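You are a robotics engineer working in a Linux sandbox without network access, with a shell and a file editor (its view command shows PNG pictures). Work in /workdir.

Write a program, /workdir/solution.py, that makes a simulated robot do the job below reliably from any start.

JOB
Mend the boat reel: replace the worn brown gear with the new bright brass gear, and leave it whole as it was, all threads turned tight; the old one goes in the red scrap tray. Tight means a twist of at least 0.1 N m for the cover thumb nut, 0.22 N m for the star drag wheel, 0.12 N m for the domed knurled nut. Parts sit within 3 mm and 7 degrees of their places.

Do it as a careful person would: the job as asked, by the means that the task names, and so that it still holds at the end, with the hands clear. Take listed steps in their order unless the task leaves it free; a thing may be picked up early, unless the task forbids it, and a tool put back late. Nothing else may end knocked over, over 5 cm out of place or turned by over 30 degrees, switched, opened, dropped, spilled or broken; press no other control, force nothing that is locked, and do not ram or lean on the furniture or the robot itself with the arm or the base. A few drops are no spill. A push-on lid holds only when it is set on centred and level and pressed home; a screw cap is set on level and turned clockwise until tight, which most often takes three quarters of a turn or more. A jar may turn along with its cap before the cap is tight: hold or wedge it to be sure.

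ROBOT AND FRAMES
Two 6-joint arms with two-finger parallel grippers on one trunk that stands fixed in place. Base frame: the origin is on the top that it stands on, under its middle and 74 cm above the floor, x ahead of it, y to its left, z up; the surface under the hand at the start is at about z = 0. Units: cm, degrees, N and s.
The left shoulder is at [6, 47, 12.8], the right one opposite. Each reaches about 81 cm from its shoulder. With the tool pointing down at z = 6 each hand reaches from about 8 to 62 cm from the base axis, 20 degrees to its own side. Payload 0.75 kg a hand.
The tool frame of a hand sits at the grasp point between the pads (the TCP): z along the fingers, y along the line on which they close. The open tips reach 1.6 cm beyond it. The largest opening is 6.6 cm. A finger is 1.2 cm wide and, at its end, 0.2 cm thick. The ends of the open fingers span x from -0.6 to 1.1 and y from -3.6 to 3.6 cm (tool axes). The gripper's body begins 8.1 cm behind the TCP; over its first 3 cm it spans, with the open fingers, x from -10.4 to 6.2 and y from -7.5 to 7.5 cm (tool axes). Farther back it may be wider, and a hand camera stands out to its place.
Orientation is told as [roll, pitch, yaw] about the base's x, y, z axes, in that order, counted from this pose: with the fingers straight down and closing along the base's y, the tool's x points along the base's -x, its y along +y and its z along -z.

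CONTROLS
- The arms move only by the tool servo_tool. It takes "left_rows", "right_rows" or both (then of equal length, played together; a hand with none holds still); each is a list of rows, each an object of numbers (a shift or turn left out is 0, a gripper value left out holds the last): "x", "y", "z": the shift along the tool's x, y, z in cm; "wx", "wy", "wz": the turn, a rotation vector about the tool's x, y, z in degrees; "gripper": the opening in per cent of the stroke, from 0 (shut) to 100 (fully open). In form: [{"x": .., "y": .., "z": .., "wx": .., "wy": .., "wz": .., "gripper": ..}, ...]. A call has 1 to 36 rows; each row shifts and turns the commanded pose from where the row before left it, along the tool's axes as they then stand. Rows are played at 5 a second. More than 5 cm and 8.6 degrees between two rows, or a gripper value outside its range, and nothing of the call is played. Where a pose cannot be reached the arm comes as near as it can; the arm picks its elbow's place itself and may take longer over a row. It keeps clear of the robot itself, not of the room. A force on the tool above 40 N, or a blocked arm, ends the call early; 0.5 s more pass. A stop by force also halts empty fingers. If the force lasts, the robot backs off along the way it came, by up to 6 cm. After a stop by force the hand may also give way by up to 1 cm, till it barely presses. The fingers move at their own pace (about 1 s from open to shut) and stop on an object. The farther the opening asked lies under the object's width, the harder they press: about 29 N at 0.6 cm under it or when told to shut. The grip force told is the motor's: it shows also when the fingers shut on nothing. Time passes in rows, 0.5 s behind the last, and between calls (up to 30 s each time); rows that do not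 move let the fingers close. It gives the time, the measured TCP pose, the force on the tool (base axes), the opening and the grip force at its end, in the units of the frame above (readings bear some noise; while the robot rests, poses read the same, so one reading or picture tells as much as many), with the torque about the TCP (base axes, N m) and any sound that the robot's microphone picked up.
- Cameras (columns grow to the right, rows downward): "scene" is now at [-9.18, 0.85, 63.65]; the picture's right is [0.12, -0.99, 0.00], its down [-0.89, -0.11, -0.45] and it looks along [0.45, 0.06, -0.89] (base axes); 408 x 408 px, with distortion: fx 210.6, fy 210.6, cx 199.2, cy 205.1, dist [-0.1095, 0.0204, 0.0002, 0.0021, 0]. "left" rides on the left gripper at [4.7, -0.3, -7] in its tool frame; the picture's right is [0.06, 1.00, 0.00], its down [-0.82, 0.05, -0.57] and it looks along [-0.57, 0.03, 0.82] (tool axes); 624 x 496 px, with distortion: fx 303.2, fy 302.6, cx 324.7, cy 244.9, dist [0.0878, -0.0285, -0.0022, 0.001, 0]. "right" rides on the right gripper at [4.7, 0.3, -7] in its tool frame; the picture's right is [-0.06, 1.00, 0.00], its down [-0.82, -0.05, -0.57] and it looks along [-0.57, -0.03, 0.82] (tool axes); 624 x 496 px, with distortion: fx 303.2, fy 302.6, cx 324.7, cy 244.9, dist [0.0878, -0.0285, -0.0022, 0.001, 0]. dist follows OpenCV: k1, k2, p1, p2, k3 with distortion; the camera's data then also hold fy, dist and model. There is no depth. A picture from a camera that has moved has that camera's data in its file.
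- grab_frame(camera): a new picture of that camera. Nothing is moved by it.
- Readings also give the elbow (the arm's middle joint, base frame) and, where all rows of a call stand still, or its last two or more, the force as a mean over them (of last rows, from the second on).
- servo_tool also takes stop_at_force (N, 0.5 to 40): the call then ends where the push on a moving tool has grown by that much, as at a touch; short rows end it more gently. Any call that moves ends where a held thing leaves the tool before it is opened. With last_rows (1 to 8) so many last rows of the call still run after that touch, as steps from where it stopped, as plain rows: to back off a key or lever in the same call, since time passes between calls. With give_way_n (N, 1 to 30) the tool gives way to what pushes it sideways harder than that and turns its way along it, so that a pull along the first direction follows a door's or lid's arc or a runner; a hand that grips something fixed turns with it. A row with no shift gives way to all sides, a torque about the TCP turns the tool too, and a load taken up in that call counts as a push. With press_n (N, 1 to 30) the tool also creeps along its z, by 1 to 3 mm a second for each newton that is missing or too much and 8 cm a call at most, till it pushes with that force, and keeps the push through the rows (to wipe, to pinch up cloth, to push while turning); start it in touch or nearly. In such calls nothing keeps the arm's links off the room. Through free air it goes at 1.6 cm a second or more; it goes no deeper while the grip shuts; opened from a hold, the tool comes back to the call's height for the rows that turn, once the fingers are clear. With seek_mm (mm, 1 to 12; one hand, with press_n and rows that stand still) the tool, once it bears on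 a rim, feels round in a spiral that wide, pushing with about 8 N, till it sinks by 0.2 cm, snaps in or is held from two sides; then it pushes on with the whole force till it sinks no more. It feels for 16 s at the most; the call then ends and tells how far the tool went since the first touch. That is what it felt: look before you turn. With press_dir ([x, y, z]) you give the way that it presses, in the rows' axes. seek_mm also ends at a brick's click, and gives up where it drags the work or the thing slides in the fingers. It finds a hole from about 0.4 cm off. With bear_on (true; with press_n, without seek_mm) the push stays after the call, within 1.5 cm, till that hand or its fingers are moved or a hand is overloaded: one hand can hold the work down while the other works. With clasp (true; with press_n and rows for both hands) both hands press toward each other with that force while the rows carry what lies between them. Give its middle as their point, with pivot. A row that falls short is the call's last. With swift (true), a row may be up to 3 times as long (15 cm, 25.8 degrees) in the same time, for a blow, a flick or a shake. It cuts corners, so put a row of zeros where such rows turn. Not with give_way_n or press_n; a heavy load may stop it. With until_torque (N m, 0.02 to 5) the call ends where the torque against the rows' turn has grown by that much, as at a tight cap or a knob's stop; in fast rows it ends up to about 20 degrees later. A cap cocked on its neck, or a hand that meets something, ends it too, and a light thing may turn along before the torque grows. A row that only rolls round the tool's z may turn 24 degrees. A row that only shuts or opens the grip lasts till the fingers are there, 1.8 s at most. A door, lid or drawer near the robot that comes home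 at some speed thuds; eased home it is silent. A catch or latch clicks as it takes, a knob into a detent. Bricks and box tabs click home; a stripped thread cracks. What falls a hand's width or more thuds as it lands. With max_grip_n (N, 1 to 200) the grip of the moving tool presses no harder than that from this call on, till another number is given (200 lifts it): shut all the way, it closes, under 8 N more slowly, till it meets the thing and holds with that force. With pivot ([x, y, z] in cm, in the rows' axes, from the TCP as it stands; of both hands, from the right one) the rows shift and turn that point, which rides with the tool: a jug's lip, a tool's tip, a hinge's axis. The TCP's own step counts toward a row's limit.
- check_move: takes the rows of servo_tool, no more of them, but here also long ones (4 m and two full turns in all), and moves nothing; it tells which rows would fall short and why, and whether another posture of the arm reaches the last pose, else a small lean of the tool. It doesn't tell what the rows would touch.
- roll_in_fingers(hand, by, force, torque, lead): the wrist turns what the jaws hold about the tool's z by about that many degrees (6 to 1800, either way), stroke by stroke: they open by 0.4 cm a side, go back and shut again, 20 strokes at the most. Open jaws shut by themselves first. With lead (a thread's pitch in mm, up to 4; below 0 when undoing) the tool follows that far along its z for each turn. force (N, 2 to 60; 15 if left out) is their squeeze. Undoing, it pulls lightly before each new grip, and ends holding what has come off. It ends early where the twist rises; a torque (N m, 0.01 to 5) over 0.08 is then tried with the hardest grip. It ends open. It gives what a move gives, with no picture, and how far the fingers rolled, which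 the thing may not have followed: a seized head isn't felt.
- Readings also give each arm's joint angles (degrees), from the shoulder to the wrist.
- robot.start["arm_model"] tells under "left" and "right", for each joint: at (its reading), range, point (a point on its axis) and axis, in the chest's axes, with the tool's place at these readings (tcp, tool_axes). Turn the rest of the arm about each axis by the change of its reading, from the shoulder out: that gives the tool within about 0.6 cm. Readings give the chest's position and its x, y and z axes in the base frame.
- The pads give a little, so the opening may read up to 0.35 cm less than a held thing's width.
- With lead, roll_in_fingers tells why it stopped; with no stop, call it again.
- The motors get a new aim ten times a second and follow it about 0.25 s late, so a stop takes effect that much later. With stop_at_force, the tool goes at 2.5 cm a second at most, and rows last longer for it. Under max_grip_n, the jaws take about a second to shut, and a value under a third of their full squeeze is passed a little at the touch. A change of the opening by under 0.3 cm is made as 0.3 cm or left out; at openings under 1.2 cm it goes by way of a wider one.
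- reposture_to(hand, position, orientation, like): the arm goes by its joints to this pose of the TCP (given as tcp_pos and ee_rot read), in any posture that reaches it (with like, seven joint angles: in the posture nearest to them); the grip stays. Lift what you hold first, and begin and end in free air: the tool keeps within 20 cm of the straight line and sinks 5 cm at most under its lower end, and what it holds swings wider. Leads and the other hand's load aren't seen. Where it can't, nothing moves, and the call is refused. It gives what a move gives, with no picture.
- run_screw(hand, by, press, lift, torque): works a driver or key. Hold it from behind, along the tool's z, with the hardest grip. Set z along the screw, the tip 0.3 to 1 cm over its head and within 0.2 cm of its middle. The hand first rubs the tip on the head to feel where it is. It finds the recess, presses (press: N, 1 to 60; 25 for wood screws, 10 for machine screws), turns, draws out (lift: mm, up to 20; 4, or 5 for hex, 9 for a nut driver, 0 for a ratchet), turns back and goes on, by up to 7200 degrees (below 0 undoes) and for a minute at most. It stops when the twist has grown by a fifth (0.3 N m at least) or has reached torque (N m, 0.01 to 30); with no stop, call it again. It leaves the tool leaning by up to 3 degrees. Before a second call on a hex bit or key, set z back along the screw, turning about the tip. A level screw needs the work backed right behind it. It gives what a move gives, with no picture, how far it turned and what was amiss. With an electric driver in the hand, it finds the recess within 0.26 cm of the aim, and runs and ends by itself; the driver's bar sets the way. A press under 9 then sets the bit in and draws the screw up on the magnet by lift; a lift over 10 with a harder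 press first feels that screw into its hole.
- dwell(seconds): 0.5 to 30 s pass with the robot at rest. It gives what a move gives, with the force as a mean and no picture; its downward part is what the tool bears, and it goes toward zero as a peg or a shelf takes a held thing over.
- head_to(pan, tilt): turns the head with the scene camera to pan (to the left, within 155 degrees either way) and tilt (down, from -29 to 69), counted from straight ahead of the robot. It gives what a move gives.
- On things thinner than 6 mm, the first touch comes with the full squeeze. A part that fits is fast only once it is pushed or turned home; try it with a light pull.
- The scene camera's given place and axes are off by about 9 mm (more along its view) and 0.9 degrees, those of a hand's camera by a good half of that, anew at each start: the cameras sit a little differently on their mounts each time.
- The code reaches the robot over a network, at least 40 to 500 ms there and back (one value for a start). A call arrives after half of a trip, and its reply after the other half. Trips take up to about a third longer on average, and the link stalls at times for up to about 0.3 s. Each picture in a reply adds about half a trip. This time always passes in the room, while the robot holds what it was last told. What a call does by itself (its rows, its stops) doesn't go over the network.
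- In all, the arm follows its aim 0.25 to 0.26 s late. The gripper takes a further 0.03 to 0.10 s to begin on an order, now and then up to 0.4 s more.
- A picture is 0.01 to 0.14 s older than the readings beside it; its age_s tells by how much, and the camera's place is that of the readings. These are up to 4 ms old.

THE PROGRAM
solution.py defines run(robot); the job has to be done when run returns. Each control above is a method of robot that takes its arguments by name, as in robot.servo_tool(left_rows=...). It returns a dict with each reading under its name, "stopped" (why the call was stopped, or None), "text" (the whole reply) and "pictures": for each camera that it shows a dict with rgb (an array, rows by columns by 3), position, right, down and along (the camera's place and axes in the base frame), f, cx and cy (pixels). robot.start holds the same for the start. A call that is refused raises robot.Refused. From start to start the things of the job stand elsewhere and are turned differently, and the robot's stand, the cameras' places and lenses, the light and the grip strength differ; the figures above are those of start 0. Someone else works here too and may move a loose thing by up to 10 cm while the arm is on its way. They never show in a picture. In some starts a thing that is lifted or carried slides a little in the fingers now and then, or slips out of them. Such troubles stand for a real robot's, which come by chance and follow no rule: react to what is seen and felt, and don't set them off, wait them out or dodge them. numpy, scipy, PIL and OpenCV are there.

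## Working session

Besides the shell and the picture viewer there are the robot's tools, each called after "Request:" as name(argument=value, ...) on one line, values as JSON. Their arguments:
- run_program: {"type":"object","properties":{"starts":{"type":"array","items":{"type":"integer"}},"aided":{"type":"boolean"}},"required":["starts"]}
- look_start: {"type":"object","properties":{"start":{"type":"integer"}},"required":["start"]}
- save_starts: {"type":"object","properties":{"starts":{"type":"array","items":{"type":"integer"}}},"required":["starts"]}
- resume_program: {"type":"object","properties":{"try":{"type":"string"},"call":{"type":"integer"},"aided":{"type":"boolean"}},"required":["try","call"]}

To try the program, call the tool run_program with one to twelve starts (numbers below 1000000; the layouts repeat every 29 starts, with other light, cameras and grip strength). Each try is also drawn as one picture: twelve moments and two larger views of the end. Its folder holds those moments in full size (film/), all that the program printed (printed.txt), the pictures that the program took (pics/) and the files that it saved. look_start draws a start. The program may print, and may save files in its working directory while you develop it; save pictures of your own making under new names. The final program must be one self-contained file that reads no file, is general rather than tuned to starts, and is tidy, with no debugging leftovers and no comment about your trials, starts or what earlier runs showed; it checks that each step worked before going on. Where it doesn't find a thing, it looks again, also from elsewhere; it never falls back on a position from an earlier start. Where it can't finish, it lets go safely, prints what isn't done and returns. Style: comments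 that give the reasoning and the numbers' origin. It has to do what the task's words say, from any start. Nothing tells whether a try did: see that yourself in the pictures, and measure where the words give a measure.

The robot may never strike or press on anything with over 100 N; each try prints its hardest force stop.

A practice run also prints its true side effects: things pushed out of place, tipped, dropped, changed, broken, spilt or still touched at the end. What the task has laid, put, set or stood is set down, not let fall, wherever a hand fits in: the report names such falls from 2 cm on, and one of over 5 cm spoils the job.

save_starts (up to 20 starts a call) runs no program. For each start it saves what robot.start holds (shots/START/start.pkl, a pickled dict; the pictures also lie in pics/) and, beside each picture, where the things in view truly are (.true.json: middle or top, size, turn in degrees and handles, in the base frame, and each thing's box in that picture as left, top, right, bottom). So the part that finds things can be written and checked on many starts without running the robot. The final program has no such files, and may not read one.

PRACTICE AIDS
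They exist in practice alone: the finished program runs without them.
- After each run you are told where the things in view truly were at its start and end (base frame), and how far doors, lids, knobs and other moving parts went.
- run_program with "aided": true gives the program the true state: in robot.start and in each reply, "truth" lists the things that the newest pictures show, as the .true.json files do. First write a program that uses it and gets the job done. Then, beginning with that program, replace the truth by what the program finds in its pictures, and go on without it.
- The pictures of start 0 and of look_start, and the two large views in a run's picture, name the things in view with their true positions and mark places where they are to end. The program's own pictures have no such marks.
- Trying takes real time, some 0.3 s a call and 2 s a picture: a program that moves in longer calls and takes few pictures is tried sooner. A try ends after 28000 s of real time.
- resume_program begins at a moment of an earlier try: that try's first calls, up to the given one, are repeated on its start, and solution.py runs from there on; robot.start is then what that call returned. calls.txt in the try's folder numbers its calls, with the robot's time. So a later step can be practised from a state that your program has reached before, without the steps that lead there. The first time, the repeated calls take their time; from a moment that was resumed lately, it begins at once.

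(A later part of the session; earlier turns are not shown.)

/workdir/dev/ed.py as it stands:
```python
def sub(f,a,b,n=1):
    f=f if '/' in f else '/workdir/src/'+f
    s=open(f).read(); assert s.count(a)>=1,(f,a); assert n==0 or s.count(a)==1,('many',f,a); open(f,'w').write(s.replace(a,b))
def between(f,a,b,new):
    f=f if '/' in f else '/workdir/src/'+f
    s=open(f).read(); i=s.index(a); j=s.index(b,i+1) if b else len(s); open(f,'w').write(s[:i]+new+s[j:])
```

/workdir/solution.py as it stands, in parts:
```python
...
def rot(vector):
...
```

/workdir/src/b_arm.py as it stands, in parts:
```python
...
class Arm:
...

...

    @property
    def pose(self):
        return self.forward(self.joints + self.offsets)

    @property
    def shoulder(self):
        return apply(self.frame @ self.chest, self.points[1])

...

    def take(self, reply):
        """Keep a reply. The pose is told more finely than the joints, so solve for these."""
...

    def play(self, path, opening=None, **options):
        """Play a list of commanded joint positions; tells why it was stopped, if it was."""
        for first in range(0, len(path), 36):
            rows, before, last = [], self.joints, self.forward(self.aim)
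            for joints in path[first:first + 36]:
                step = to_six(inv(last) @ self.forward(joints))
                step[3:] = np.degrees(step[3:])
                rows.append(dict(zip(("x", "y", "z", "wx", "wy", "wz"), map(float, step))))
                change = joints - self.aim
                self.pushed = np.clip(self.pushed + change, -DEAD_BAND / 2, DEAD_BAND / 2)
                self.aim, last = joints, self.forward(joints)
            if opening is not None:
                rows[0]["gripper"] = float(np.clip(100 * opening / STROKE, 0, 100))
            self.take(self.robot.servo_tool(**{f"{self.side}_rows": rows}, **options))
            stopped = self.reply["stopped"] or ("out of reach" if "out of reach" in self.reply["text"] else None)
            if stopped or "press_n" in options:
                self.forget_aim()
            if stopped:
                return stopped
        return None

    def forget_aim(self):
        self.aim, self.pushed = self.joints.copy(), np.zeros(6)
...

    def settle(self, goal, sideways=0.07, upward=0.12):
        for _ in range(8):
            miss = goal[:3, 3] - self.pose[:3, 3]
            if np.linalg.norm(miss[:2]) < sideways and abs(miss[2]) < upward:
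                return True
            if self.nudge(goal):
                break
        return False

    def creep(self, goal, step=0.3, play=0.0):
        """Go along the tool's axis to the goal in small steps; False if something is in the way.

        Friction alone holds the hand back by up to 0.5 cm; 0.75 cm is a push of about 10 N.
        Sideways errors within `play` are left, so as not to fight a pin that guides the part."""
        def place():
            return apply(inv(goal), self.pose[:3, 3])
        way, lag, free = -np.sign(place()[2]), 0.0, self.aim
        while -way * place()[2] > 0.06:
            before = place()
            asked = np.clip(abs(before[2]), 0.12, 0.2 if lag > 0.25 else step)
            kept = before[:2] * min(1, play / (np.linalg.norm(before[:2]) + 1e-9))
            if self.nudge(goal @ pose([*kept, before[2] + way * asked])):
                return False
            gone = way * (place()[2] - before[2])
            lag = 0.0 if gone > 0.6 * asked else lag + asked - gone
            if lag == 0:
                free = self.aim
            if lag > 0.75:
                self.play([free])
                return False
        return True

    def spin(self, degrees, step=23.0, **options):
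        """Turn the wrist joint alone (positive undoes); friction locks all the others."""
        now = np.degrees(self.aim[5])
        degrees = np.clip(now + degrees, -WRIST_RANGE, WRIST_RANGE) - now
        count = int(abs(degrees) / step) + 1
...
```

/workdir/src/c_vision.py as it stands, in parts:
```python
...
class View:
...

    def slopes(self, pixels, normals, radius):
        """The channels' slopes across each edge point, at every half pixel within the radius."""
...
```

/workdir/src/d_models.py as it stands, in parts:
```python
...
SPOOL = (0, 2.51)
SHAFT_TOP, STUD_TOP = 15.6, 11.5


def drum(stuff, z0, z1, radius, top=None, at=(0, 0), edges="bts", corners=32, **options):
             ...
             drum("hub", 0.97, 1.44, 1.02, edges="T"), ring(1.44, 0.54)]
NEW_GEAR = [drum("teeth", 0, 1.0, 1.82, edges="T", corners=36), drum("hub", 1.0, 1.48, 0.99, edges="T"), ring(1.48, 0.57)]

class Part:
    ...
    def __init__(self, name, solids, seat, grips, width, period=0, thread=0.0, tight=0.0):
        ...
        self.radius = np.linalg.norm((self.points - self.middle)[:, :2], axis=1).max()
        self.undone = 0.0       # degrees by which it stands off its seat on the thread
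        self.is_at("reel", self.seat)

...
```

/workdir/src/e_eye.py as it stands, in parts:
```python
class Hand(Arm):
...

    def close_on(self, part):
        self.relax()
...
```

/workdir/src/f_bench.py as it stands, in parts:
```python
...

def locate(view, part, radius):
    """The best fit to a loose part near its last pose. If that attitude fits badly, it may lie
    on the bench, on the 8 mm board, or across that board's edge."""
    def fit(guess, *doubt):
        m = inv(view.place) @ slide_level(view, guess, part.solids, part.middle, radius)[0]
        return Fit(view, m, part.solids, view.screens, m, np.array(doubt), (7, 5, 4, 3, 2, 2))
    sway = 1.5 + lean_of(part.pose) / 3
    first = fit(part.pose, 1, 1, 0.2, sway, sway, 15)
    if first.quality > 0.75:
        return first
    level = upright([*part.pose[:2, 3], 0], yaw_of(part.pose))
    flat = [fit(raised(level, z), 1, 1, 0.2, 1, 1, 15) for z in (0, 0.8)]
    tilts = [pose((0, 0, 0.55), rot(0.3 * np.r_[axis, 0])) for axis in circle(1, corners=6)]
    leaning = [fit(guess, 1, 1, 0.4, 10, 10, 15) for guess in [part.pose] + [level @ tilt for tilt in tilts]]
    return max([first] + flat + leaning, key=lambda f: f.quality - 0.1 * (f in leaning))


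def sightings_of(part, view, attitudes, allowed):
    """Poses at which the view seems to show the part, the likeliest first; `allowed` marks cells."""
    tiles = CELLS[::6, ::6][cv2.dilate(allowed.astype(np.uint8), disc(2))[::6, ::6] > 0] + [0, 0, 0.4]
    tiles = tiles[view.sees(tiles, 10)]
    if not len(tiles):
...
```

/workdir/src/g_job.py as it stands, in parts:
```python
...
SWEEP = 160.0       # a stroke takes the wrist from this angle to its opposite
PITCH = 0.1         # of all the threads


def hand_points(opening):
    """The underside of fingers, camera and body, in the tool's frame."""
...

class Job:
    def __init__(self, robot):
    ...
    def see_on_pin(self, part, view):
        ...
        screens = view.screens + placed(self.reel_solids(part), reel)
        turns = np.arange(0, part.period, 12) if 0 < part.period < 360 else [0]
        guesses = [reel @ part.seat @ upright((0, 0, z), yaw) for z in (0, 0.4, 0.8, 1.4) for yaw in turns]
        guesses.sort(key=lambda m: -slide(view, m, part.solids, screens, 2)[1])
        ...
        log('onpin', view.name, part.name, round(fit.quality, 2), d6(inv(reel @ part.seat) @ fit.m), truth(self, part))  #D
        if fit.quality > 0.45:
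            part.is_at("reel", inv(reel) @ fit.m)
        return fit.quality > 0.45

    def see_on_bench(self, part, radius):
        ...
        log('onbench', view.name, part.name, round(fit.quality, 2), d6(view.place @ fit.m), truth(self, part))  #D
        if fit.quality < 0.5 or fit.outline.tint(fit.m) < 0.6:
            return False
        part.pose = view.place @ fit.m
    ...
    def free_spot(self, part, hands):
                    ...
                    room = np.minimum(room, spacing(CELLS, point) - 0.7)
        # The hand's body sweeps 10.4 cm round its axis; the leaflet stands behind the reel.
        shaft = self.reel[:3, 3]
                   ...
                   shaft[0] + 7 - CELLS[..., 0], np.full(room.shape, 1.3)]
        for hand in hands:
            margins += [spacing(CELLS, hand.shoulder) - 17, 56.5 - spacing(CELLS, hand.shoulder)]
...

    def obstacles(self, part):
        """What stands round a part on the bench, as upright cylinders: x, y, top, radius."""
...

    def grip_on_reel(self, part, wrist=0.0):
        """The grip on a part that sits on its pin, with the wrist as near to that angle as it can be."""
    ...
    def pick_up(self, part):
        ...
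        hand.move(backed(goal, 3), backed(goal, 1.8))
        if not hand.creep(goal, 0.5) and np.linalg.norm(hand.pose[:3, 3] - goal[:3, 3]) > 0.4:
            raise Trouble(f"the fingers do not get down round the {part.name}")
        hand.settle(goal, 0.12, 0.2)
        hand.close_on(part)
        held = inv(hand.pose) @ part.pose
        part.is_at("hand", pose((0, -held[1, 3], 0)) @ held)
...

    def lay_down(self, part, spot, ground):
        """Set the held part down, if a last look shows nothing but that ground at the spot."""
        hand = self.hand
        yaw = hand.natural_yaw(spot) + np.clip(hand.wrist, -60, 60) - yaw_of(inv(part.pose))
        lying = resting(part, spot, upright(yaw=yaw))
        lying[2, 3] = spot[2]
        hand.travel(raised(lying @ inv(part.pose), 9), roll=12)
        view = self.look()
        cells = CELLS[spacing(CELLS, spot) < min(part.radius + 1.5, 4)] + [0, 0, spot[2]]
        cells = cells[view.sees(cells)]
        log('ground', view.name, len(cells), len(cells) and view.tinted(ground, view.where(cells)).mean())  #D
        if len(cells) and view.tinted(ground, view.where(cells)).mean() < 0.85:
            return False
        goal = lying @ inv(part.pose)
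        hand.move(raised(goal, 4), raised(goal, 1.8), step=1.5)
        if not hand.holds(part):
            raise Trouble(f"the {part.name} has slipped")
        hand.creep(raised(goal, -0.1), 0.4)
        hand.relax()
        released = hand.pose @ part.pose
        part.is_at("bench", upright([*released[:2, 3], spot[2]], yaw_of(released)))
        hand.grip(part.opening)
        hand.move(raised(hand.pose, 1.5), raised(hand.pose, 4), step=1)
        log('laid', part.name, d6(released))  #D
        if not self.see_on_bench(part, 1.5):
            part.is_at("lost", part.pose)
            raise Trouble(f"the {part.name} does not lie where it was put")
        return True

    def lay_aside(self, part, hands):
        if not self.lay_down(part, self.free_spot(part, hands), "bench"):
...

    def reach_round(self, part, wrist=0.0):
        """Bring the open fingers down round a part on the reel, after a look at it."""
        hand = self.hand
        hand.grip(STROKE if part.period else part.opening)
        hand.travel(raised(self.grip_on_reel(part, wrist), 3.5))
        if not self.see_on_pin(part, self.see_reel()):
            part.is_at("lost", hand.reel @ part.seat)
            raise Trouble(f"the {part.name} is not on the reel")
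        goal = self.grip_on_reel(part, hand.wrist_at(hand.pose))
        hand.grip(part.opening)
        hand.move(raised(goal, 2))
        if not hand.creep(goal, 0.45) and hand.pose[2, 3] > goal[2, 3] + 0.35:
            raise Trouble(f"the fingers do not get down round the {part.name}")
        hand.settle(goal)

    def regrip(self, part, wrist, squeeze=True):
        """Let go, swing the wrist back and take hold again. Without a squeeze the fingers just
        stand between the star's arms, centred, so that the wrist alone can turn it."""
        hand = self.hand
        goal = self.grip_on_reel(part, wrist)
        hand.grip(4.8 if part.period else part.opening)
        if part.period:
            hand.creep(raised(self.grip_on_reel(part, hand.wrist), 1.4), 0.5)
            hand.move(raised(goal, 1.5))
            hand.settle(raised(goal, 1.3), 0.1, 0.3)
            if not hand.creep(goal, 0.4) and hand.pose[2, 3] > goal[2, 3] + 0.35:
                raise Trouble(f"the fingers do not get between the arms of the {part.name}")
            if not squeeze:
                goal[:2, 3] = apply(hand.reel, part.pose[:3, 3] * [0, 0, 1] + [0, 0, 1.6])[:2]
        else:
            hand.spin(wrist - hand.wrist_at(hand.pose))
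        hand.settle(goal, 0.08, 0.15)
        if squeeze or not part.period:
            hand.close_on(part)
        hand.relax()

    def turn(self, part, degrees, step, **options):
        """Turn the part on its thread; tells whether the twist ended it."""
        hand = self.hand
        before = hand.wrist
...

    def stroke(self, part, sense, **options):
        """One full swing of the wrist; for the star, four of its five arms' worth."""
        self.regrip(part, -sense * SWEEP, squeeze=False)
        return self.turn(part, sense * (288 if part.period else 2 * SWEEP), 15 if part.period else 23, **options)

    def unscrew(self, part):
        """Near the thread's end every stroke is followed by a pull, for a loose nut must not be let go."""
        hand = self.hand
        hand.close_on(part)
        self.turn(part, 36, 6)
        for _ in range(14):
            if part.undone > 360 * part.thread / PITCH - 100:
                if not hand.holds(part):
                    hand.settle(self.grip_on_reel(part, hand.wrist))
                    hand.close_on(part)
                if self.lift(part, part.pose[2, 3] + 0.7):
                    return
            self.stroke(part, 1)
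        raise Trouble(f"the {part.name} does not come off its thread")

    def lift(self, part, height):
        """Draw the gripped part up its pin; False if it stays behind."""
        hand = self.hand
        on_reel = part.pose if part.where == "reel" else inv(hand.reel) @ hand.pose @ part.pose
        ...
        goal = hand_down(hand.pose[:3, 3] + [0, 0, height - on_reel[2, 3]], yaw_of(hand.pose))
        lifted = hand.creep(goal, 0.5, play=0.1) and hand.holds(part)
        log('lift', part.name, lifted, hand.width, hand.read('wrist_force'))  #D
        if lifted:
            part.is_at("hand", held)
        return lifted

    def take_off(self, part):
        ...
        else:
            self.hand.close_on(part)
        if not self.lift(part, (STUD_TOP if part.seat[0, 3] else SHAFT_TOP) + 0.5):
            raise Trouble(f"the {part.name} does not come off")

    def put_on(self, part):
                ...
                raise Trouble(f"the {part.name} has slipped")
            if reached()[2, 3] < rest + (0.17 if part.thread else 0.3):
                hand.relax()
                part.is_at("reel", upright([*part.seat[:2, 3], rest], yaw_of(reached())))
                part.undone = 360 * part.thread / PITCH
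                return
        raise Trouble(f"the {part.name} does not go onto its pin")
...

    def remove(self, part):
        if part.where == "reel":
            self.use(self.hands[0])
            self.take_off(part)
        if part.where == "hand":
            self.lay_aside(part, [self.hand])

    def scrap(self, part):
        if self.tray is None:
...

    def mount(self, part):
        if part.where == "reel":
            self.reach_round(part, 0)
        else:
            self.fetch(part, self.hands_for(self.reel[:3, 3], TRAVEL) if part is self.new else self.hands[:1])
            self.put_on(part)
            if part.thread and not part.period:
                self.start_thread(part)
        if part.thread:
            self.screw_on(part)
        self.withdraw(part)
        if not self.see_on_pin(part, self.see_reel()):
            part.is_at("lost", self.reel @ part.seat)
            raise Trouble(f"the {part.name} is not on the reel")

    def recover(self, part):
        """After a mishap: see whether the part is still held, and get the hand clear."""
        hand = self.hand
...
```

View /workdir/m.png

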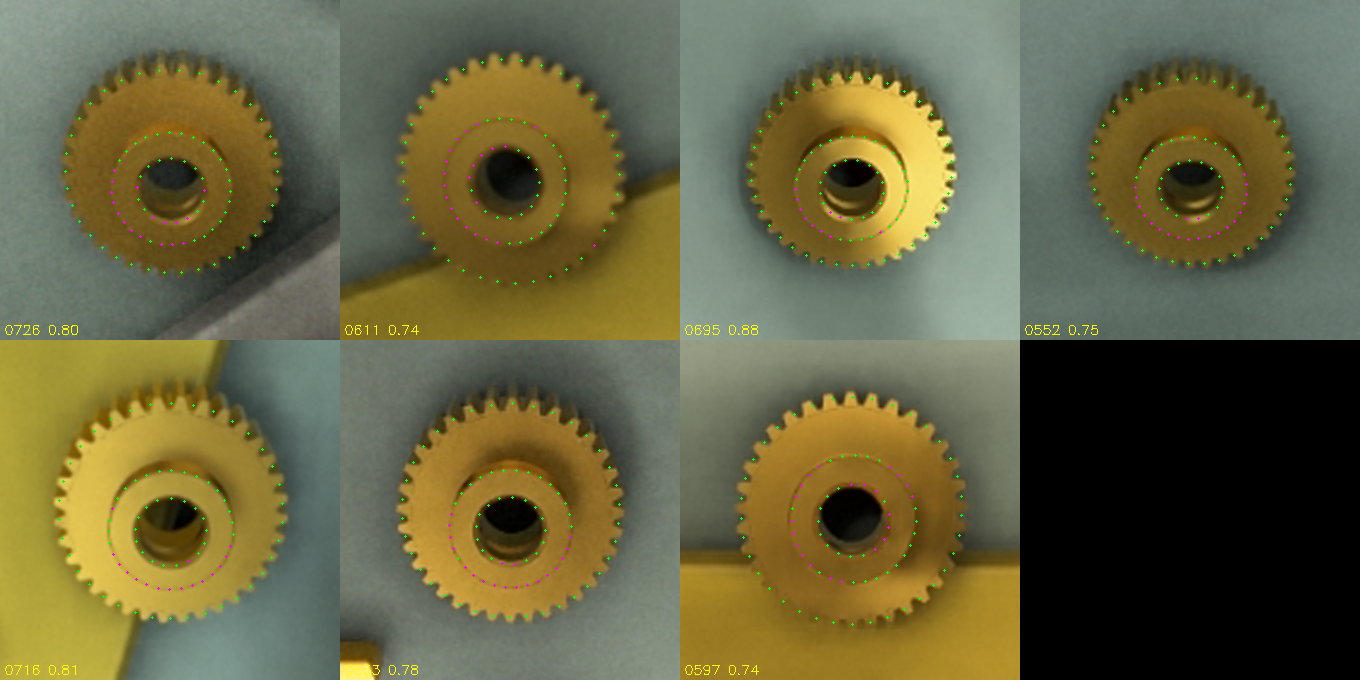

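```bash
cd /workdir && python3 - <<'E'
exec(open('/workdir/dev/ed.py').read())
f='b_arm.py'
sub(f,'''    def take(self, reply):''','''    @property
    def thrust(self):
        """The force against the fingers' tips; friction alone makes up to 9 N of it either way."""
        return -float(self.read("wrist_force") @ self.pose[:3, 2])

    def take(self, reply):''')
between(f,'    def play(self','    def forget_aim','''    def play(self, path, opening=None, **options):
        """Play a list of commanded joint positions; tells why it was stopped, if it was."""
        for first in range(0, len(path), 36):
            rows, aim, pushed = [], self.aim, self.pushed
            for joints in path[first:first + 36]:
                step = to_six(inv(self.forward(aim)) @ self.forward(joints))
                step[3:] = np.degrees(step[3:])
                rows.append(dict(zip(("x", "y", "z", "wx", "wy", "wz"), map(float, step))))
                aim, pushed = joints, np.clip(pushed + joints - aim, -DEAD_BAND / 2, DEAD_BAND / 2)
            if opening is not None:
                rows[0]["gripper"] = float(np.clip(100 * opening / STROKE, 0, 100))
            self.take(self.robot.servo_tool(**{f"{self.side}_rows": rows}, **options))
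            self.aim, self.pushed = aim, pushed
            stopped = self.reply["stopped"] or ("out of reach" if "out of reach" in self.reply["text"] else None)
            if stopped:
                self.forget_aim()
                return stopped
        return None

''')
between(f,'    def settle(self','    def spin(','''    def settle(self, goal, sideways=0.07, upward=0.12):
        """Work the hand onto the goal, but not against something that bears it."""
        for _ in range(8):
            if abs(self.thrust) > 14:
                goal = raised(goal, self.pose[2, 3] - goal[2, 3] + 0.1 * np.sign(self.thrust))
            miss = goal[:3, 3] - self.pose[:3, 3]
            if np.linalg.norm(miss[:2]) < sideways and abs(miss[2]) < upward or self.nudge(goal):
                break

    def creep(self, goal, step=0.3, play=0.0, force=13.0):
        """Go along the tool's axis to the goal in small steps; False if that force holds it back.

        Friction alone may hold the hand back by a centimetre, so a lag says little. Sideways
        errors within `play` are left, so as not to fight a pin that guides the part."""
        def place():
            return apply(inv(goal), self.pose[:3, 3])
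        way, lag, free = -np.sign(place()[2]), 0.0, self.aim
        for _ in range(80):
            before = place()
            if -way * before[2] < 0.06:
                return True
            asked = np.clip(abs(before[2]), 0.12, 0.2 if lag > 0.25 else step)
            kept = before[:2] * min(1, play / (np.linalg.norm(before[:2]) + 1e-9))
            if self.nudge(goal @ pose([*kept, before[2] + way * asked])):
                return False
            gone = way * (place()[2] - before[2])
            lag = 0.0 if gone > 0.5 * asked else lag + asked - gone
            if way * self.thrust > (force if lag else force + 8) or lag > 2:
                break
            if way * self.thrust < 10 and not lag:
                free = self.aim
        log('blocked', round(way * self.thrust), round(lag, 2), round(place()[2], 2))  #D
        self.play([free])
        return False

''')
sub('d_models.py','drum("teeth", 0, 1.0, 1.82','drum("teeth", 0, 1.0, 1.84')
between('f_bench.py','def locate(','def sightings_of','''def locate(view, part, radius):
    """The best fit to a loose part near its last pose.

    One view hardly shows its height, but the colour round it does: the yellow board is 8 mm
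    thick, the red tray's floor 4 mm. On the board's edge it may lean."""
    def fit(guess, within, *doubt):
        m = inv(view.place) @ slide_level(view, guess, part.solids, part.middle, within)[0]
        return Fit(view, m, part.solids, view.screens, m, np.array(doubt), (7, 5, 4, 3, 2, 2))
    rough = slide_level(view, part.pose, part.solids, part.middle, radius)[0]
    around = np.c_[circle(part.radius + 0.6, apply(rough, part.middle)[:2]), np.full(32, 0.4)]
    yellow, red = (view.share(stuff, around) for stuff in ("brass", "red"))
    level = upright([*rough[:2, 3], 0], yaw_of(rough))
    flat = fit(raised(level, 0.8 * (yellow > 0.5) + 0.4 * (red > 0.5)), 1, 1, 1, 0.2, 1, 1, 15)
    if flat.quality > 0.6 and not 0.1 < yellow < 0.9:
        return flat
    tilts = [pose((0, 0, 0.55), rot(0.3 * np.r_[axis, 0])) for axis in circle(1, corners=6)]
    leaning = [fit(guess, 1, 1, 1, 0.4, 10, 10, 15) for guess in [rough] + [level @ tilt for tilt in tilts]]
    return max([flat] + leaning, key=lambda f: f.quality + 0.08 * (f is flat))


''')
sub('c_vision.py','''    def slopes(self''','''    def share(self, stuff, points):
        """Which share of these points, as far as they are seen, has that colour."""
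        points = points[self.sees(points)]
        return float(self.tinted(stuff, self.where(points)).mean()) if len(points) else np.nan

    def slopes(self''')
f='g_job.py'
sub(f,'''        turns = np.arange(0, part.period, 12) if 0 < part.period < 360 else [0]
''','''        turns = np.arange(-part.period / 2, part.period / 2, 6) if 0 < part.period < 360 else [0]
''')
sub(f,'''        if fit.quality > 0.45:
            part.is_at("reel", inv(reel) @ fit.m)
        return fit.quality > 0.45
''','''        if fit.quality > 0.5:
            part.is_at("reel", inv(reel) @ fit.m)
        return fit.quality > 0.5
''')
sub(f,'''        if fit.quality < 0.5 or fit.outline.tint(fit.m) < 0.6:
''','''        unmoved = spacing((view.place @ fit.m)[:3, 3], part.pose[:3, 3]) < 0.6      # then a faint outline will do
        if fit.quality < (0.33 if unmoved else 0.5) or fit.outline.tint(fit.m) < 0.6:
''')
between(f,'        # The hand\'s body sweeps','        for hand in hands:','''        # The hand's body sweeps 10.4 cm round its axis, 9.7 cm above the fingertips; the leaflet
        # stands behind the reel.
        shaft = self.reel[:3, 3]
        tall = np.vstack([apply(self.reel, solid.corners[::4]) for solid in self.reel_solids()])
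        margins = [room - max(part.radius, 2.6), spacing(CELLS, 0) - 13, shaft[0] + 7 - CELLS[..., 0], np.full(room.shape, 1.3)]
        margins += [spacing(CELLS, point) - 10.4 for point in tall[tall[:, 2] > 9.7]]
''')
between(f,'    def obstacles(','    def grip_on_reel','''    def obstacles(self, part, place):
        """What stands round a part at that place on the bench, as upright cylinders: x, y, top, radius."""
        rows = [(0, 0, 70, 3), (0, 0, 1, 5.3)] + [(*hand.shoulder[:2], 25, 9) for hand in self.hands]
        points = [apply(self.reel, solid.corners[::3]) for solid in self.reel_solids()]
        points += [apply(p.pose, p.points[::5]) for p in self.parts if p.where == "bench" and p is not part]
        away = spacing(CELLS, place)
        points.append(CELLS[~self.overview.bare & (away > part.radius + 1) & (away < 6)] + [0, 0, 0.8])
        points = np.vstack(points)
        return np.vstack([rows, np.c_[points, np.full(len(points), 0.4)]])

    def best_grip(self, part):
        hand, things = self.hand, self.obstacles(part, apply(part.pose, part.middle))
        lying = upright(part.pose[:3, 3], yaw_of(part.pose)) if lean_of(part.pose) < 7 else part.pose

        def cost(grip):
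            wrists = np.array([hand.wrist_at(lying @ grip), part.keyed * hand.wrist_at(hand.reel @ part.seat @ grip)]) / SWEEP
            return crowding(lying @ grip, part.opening, things) + (wrists ** 2).sum() + 100 * (np.abs(wrists).max() > 1)
        return lying @ min(part.grips, key=cost)

''')
between(f,'def hand_points','class Job','''def crowding(hand_pose, opening, things):
    """How much the underside of fingers, camera and body lacks of 2 cm of room round it."""
    fingers = [(x, side * (opening / 2 + y), z) for side in (1, -1) for xs, y, z in
               (((-0.3, 1), 0.2, 1.6), ((-0.6, 1.2), 0.8, 0), ((-1.3, 1.7), 1.7, -2), ((-2.6, 3.1), 4, -4.2)) for x in xs]
    camera = [(x, y, -5) for x in (3, 7.5) for y in (-2.3, 2.3)]
    body = [(x, y, -8.1) for x in np.linspace(-10.4, 6.2, 7) for y in np.linspace(-7.5, 7.5, 7)]
    at = apply(hand_pose, fingers + camera + body)[:, None]
    gaps = np.maximum(spacing(at, things[:, :3]) - things[:, 3], at[..., 2] - things[:, 2]).min(1)
    return (np.maximum(2 - gaps, 0) ** 3).sum() / 4


''')
between(f,'    def lay_down(','    def lay_aside','''    def lay_down(self, part, spot, ground):
        """Set the held part down, if a last look shows nothing but that ground at the spot."""
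        hand, things = self.hand, self.obstacles(part, spot)
        wrist = min(range(-120, 121, 15), key=lambda wrist: (wrist / SWEEP) ** 2
                    + crowding(hand.down_at(spot + [0, 0, 1.8], wrist), part.opening, things))
        lying = resting(part, spot, upright(yaw=hand.natural_yaw(spot) + wrist - yaw_of(inv(part.pose))))
        lying[2, 3] = spot[2]
        hand.travel(raised(lying @ inv(part.pose), 9), roll=12)
        if self.look().share(ground, CELLS[spacing(CELLS, spot) < min(part.radius + 1.5, 4)] + [0, 0, spot[2]]) < 0.85:
            return False
        goal = lying @ inv(part.pose)
        hand.move(raised(goal, 4), raised(goal, 1.8), step=1.5)
        if hand.holds(part) and hand.creep(raised(goal, 0.5), 0.45):
            hand.creep(raised(goal, -0.05), 0.2, play=1, force=10)
        if not hand.holds(part):
            raise Trouble(f"the {part.name} has slipped")
        released = hand.pose @ part.pose
        if released[2, 3] > spot[2] + 0.9:
            return False
        hand.relax()
        part.is_at("bench", upright([*released[:2, 3], spot[2]], yaw_of(released)))
        hand.grip(part.opening)
        hand.move(raised(hand.pose, 1.5), raised(hand.pose, 4), step=1)
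        log('laid', part.name, d6(released))  #D
        self.see_on_bench(part, 1.5)
        return True

''')
sub(f,'''        if not hand.creep(goal, 0.5) and np.linalg.norm(hand.pose[:3, 3] - goal[:3, 3]) > 0.4:
            raise Trouble(f"the fingers do not get down round the {part.name}")
        hand.settle(goal, 0.12, 0.2)
        hand.close_on(part)
''','''        hand.reach_down(part, goal, 0.12, 0.2)
        hand.close_on(part)
''')
sub('e_eye.py','''    def close_on(''','''    def reach_down(self, part, goal, *tolerances):
        """Lower the open fingers round the part; they may meet the ground just short of the goal."""
        if not self.creep(goal, 0.4):
            short = -apply(inv(goal), self.pose[:3, 3])[2]
            if short > 0.45:
                raise Trouble(f"the fingers do not get down round the {part.name}")
            goal = backed(goal, short)
        self.settle(goal, *tolerances)

    def close_on(''')
between(f,'    def reach_round(','    def turn(','''    def reach_round(self, part, wrist=0.0):
        """Take hold of a part on the reel, after a look at it. If the picture does not show it
        (a white part in glare), the fingers have the last word."""
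        hand = self.hand
        hand.grip(STROKE if part.period else part.opening)
        hand.travel(raised(self.grip_on_reel(part, wrist), 3.5))
        seen = self.see_on_pin(part, self.see_reel())
        goal = self.grip_on_reel(part, hand.wrist_at(hand.pose))
        hand.grip(part.opening)
        hand.move(raised(goal, 2))
        hand.reach_down(part, goal)
        try:
            hand.close_on(part)
        except Trouble:
            if not seen:
                part.is_at("lost", hand.reel @ part.seat)
            raise

    def regrip(self, part, wrist, squeeze=True):
        """Let go, swing the wrist back and take hold again. Without a squeeze the fingers just
        stand between the star's arms, centred, so that the wrist alone can turn it."""
        hand = self.hand
        goal = self.grip_on_reel(part, wrist)
        hand.grip(4.8 if part.period else part.opening)
        if part.period:
            hand.creep(hand_down([*hand.pose[:2, 3], goal[2, 3] + 1.4], yaw_of(hand.pose)), 0.5, play=0.3, force=25)
            if not squeeze:
                goal[:3, 3] = apply(hand.reel, (0, 0, part.pose[2, 3] + 1.4))
            hand.move(raised(goal, 1.6))
            hand.settle(raised(goal, 1.5), 0.1, 0.3)
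            hand.reach_down(part, goal, 0.1, 0.2)
        else:
            hand.spin(wrist - hand.wrist_at(hand.pose))
            hand.settle(goal, 0.08, 0.15)
        if squeeze or not part.period:
            hand.close_on(part)
        hand.relax()

''')
between(f,'    def stroke(','    def lift(','''    def stroke(self, part, sense, **options):
        """One full swing of the wrist. The star's ends sooner, so that the next one, four of its
        arms farther back, is within the wrist's range."""
        self.regrip(part, -sense * SWEEP, squeeze=False)
        end, step = (140, 15) if part.period else (SWEEP, 23)
        return self.turn(part, sense * end - self.hand.wrist, step, **options)

    def unscrew(self, part):
        """Near the thread's end every stroke is followed by a pull, for a loose nut must not be let go."""
        hand = self.hand
        self.turn(part, 30, 6)
        for _ in range(14):
            if part.undone > part.turns - 100:
                if not hand.holds(part):        # the jaws may nudge the star back into its thread
                    hand.settle(self.grip_on_reel(part, hand.wrist))
                    hand.close_on(part)
                    self.turn(part, 24, 8)
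                if self.lift(part, part.pose[2, 3] + 0.7):
                    return
            self.stroke(part, 1)
        raise Trouble(f"the {part.name} does not come off its thread")

''')
sub(f,'def lift(self, part, height):','def lift(self, part, height, force=16.0):')
sub(f,'hand.creep(goal, 0.5, play=0.1) and hand.holds(part)','hand.creep(goal, 0.5, 0.1, force) and hand.holds(part)')
sub(f,'''            part.is_at("hand", held)
        return lifted''','''            part.is_at("hand", held)
            part.undone = part.turns
        return lifted''')
sub(f,'''        else:
            self.hand.close_on(part)
        if not self.lift(part, (STUD_TOP if part.seat[0, 3] else SHAFT_TOP) + 0.5):''','''        if not self.lift(part, (STUD_TOP if part.seat[0, 3] else SHAFT_TOP) + 0.5, force=25):''')
sub(f,'''                part.undone = 360 * part.thread / PITCH
''','')
sub(f,'(0.17 if part.thread else 0.3)','(0.2 if part.thread and not part.period else 0.5)')
sub(f,'''PITCH = 0.1         # of all the threads
''','')
sub('d_models.py','''SHAFT_TOP, STUD_TOP = 15.6, 11.5
''','''SHAFT_TOP, STUD_TOP = 15.6, 11.5
PITCH = 0.1     # of all the threads
''')
sub('d_models.py','''        self.undone = 0.0       # degrees by which it stands off its seat on the thread
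''','''        self.turns, self.undone = 360 * thread / PITCH, 0.0     # degrees from the seat: to the thread's end, and now
''')
between(f,'    def remove(','    def scrap(','''    def remove(self, part):
        if part.where == "reel":
            self.use(self.hands[0])
            self.take_off(part)
        self.fetch(part, self.hands[:1])
        self.lay_aside(part, self.hands[:1])

''')
between(f,'    def mount(','    def recover(','''    def mount(self, part):
        if part.where == "reel" and part.thread:
            self.reach_round(part)
        else:
            if part.where == "reel":
                self.take_off(part)
            self.fetch(part, self.hands_for(self.reel[:3, 3], TRAVEL) if part is self.new else self.hands[:1])
            self.put_on(part)
            if part.thread and not part.period:
                self.start_thread(part)
        if part.thread:
            self.screw_on(part)
        self.withdraw(part)
        if self.see_on_pin(part, self.see_reel()) and (part.pose[2, 3] > part.seat[2, 3] + 0.45 or lean_of(part.pose) > 6):
            raise Trouble(f"the {part.name} is not down on its seat")

''')
E
./mk.sh dev/main.py; python3 -m pyflakes solution.py 2>/dev/null | head
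```

```text
(no output)
```

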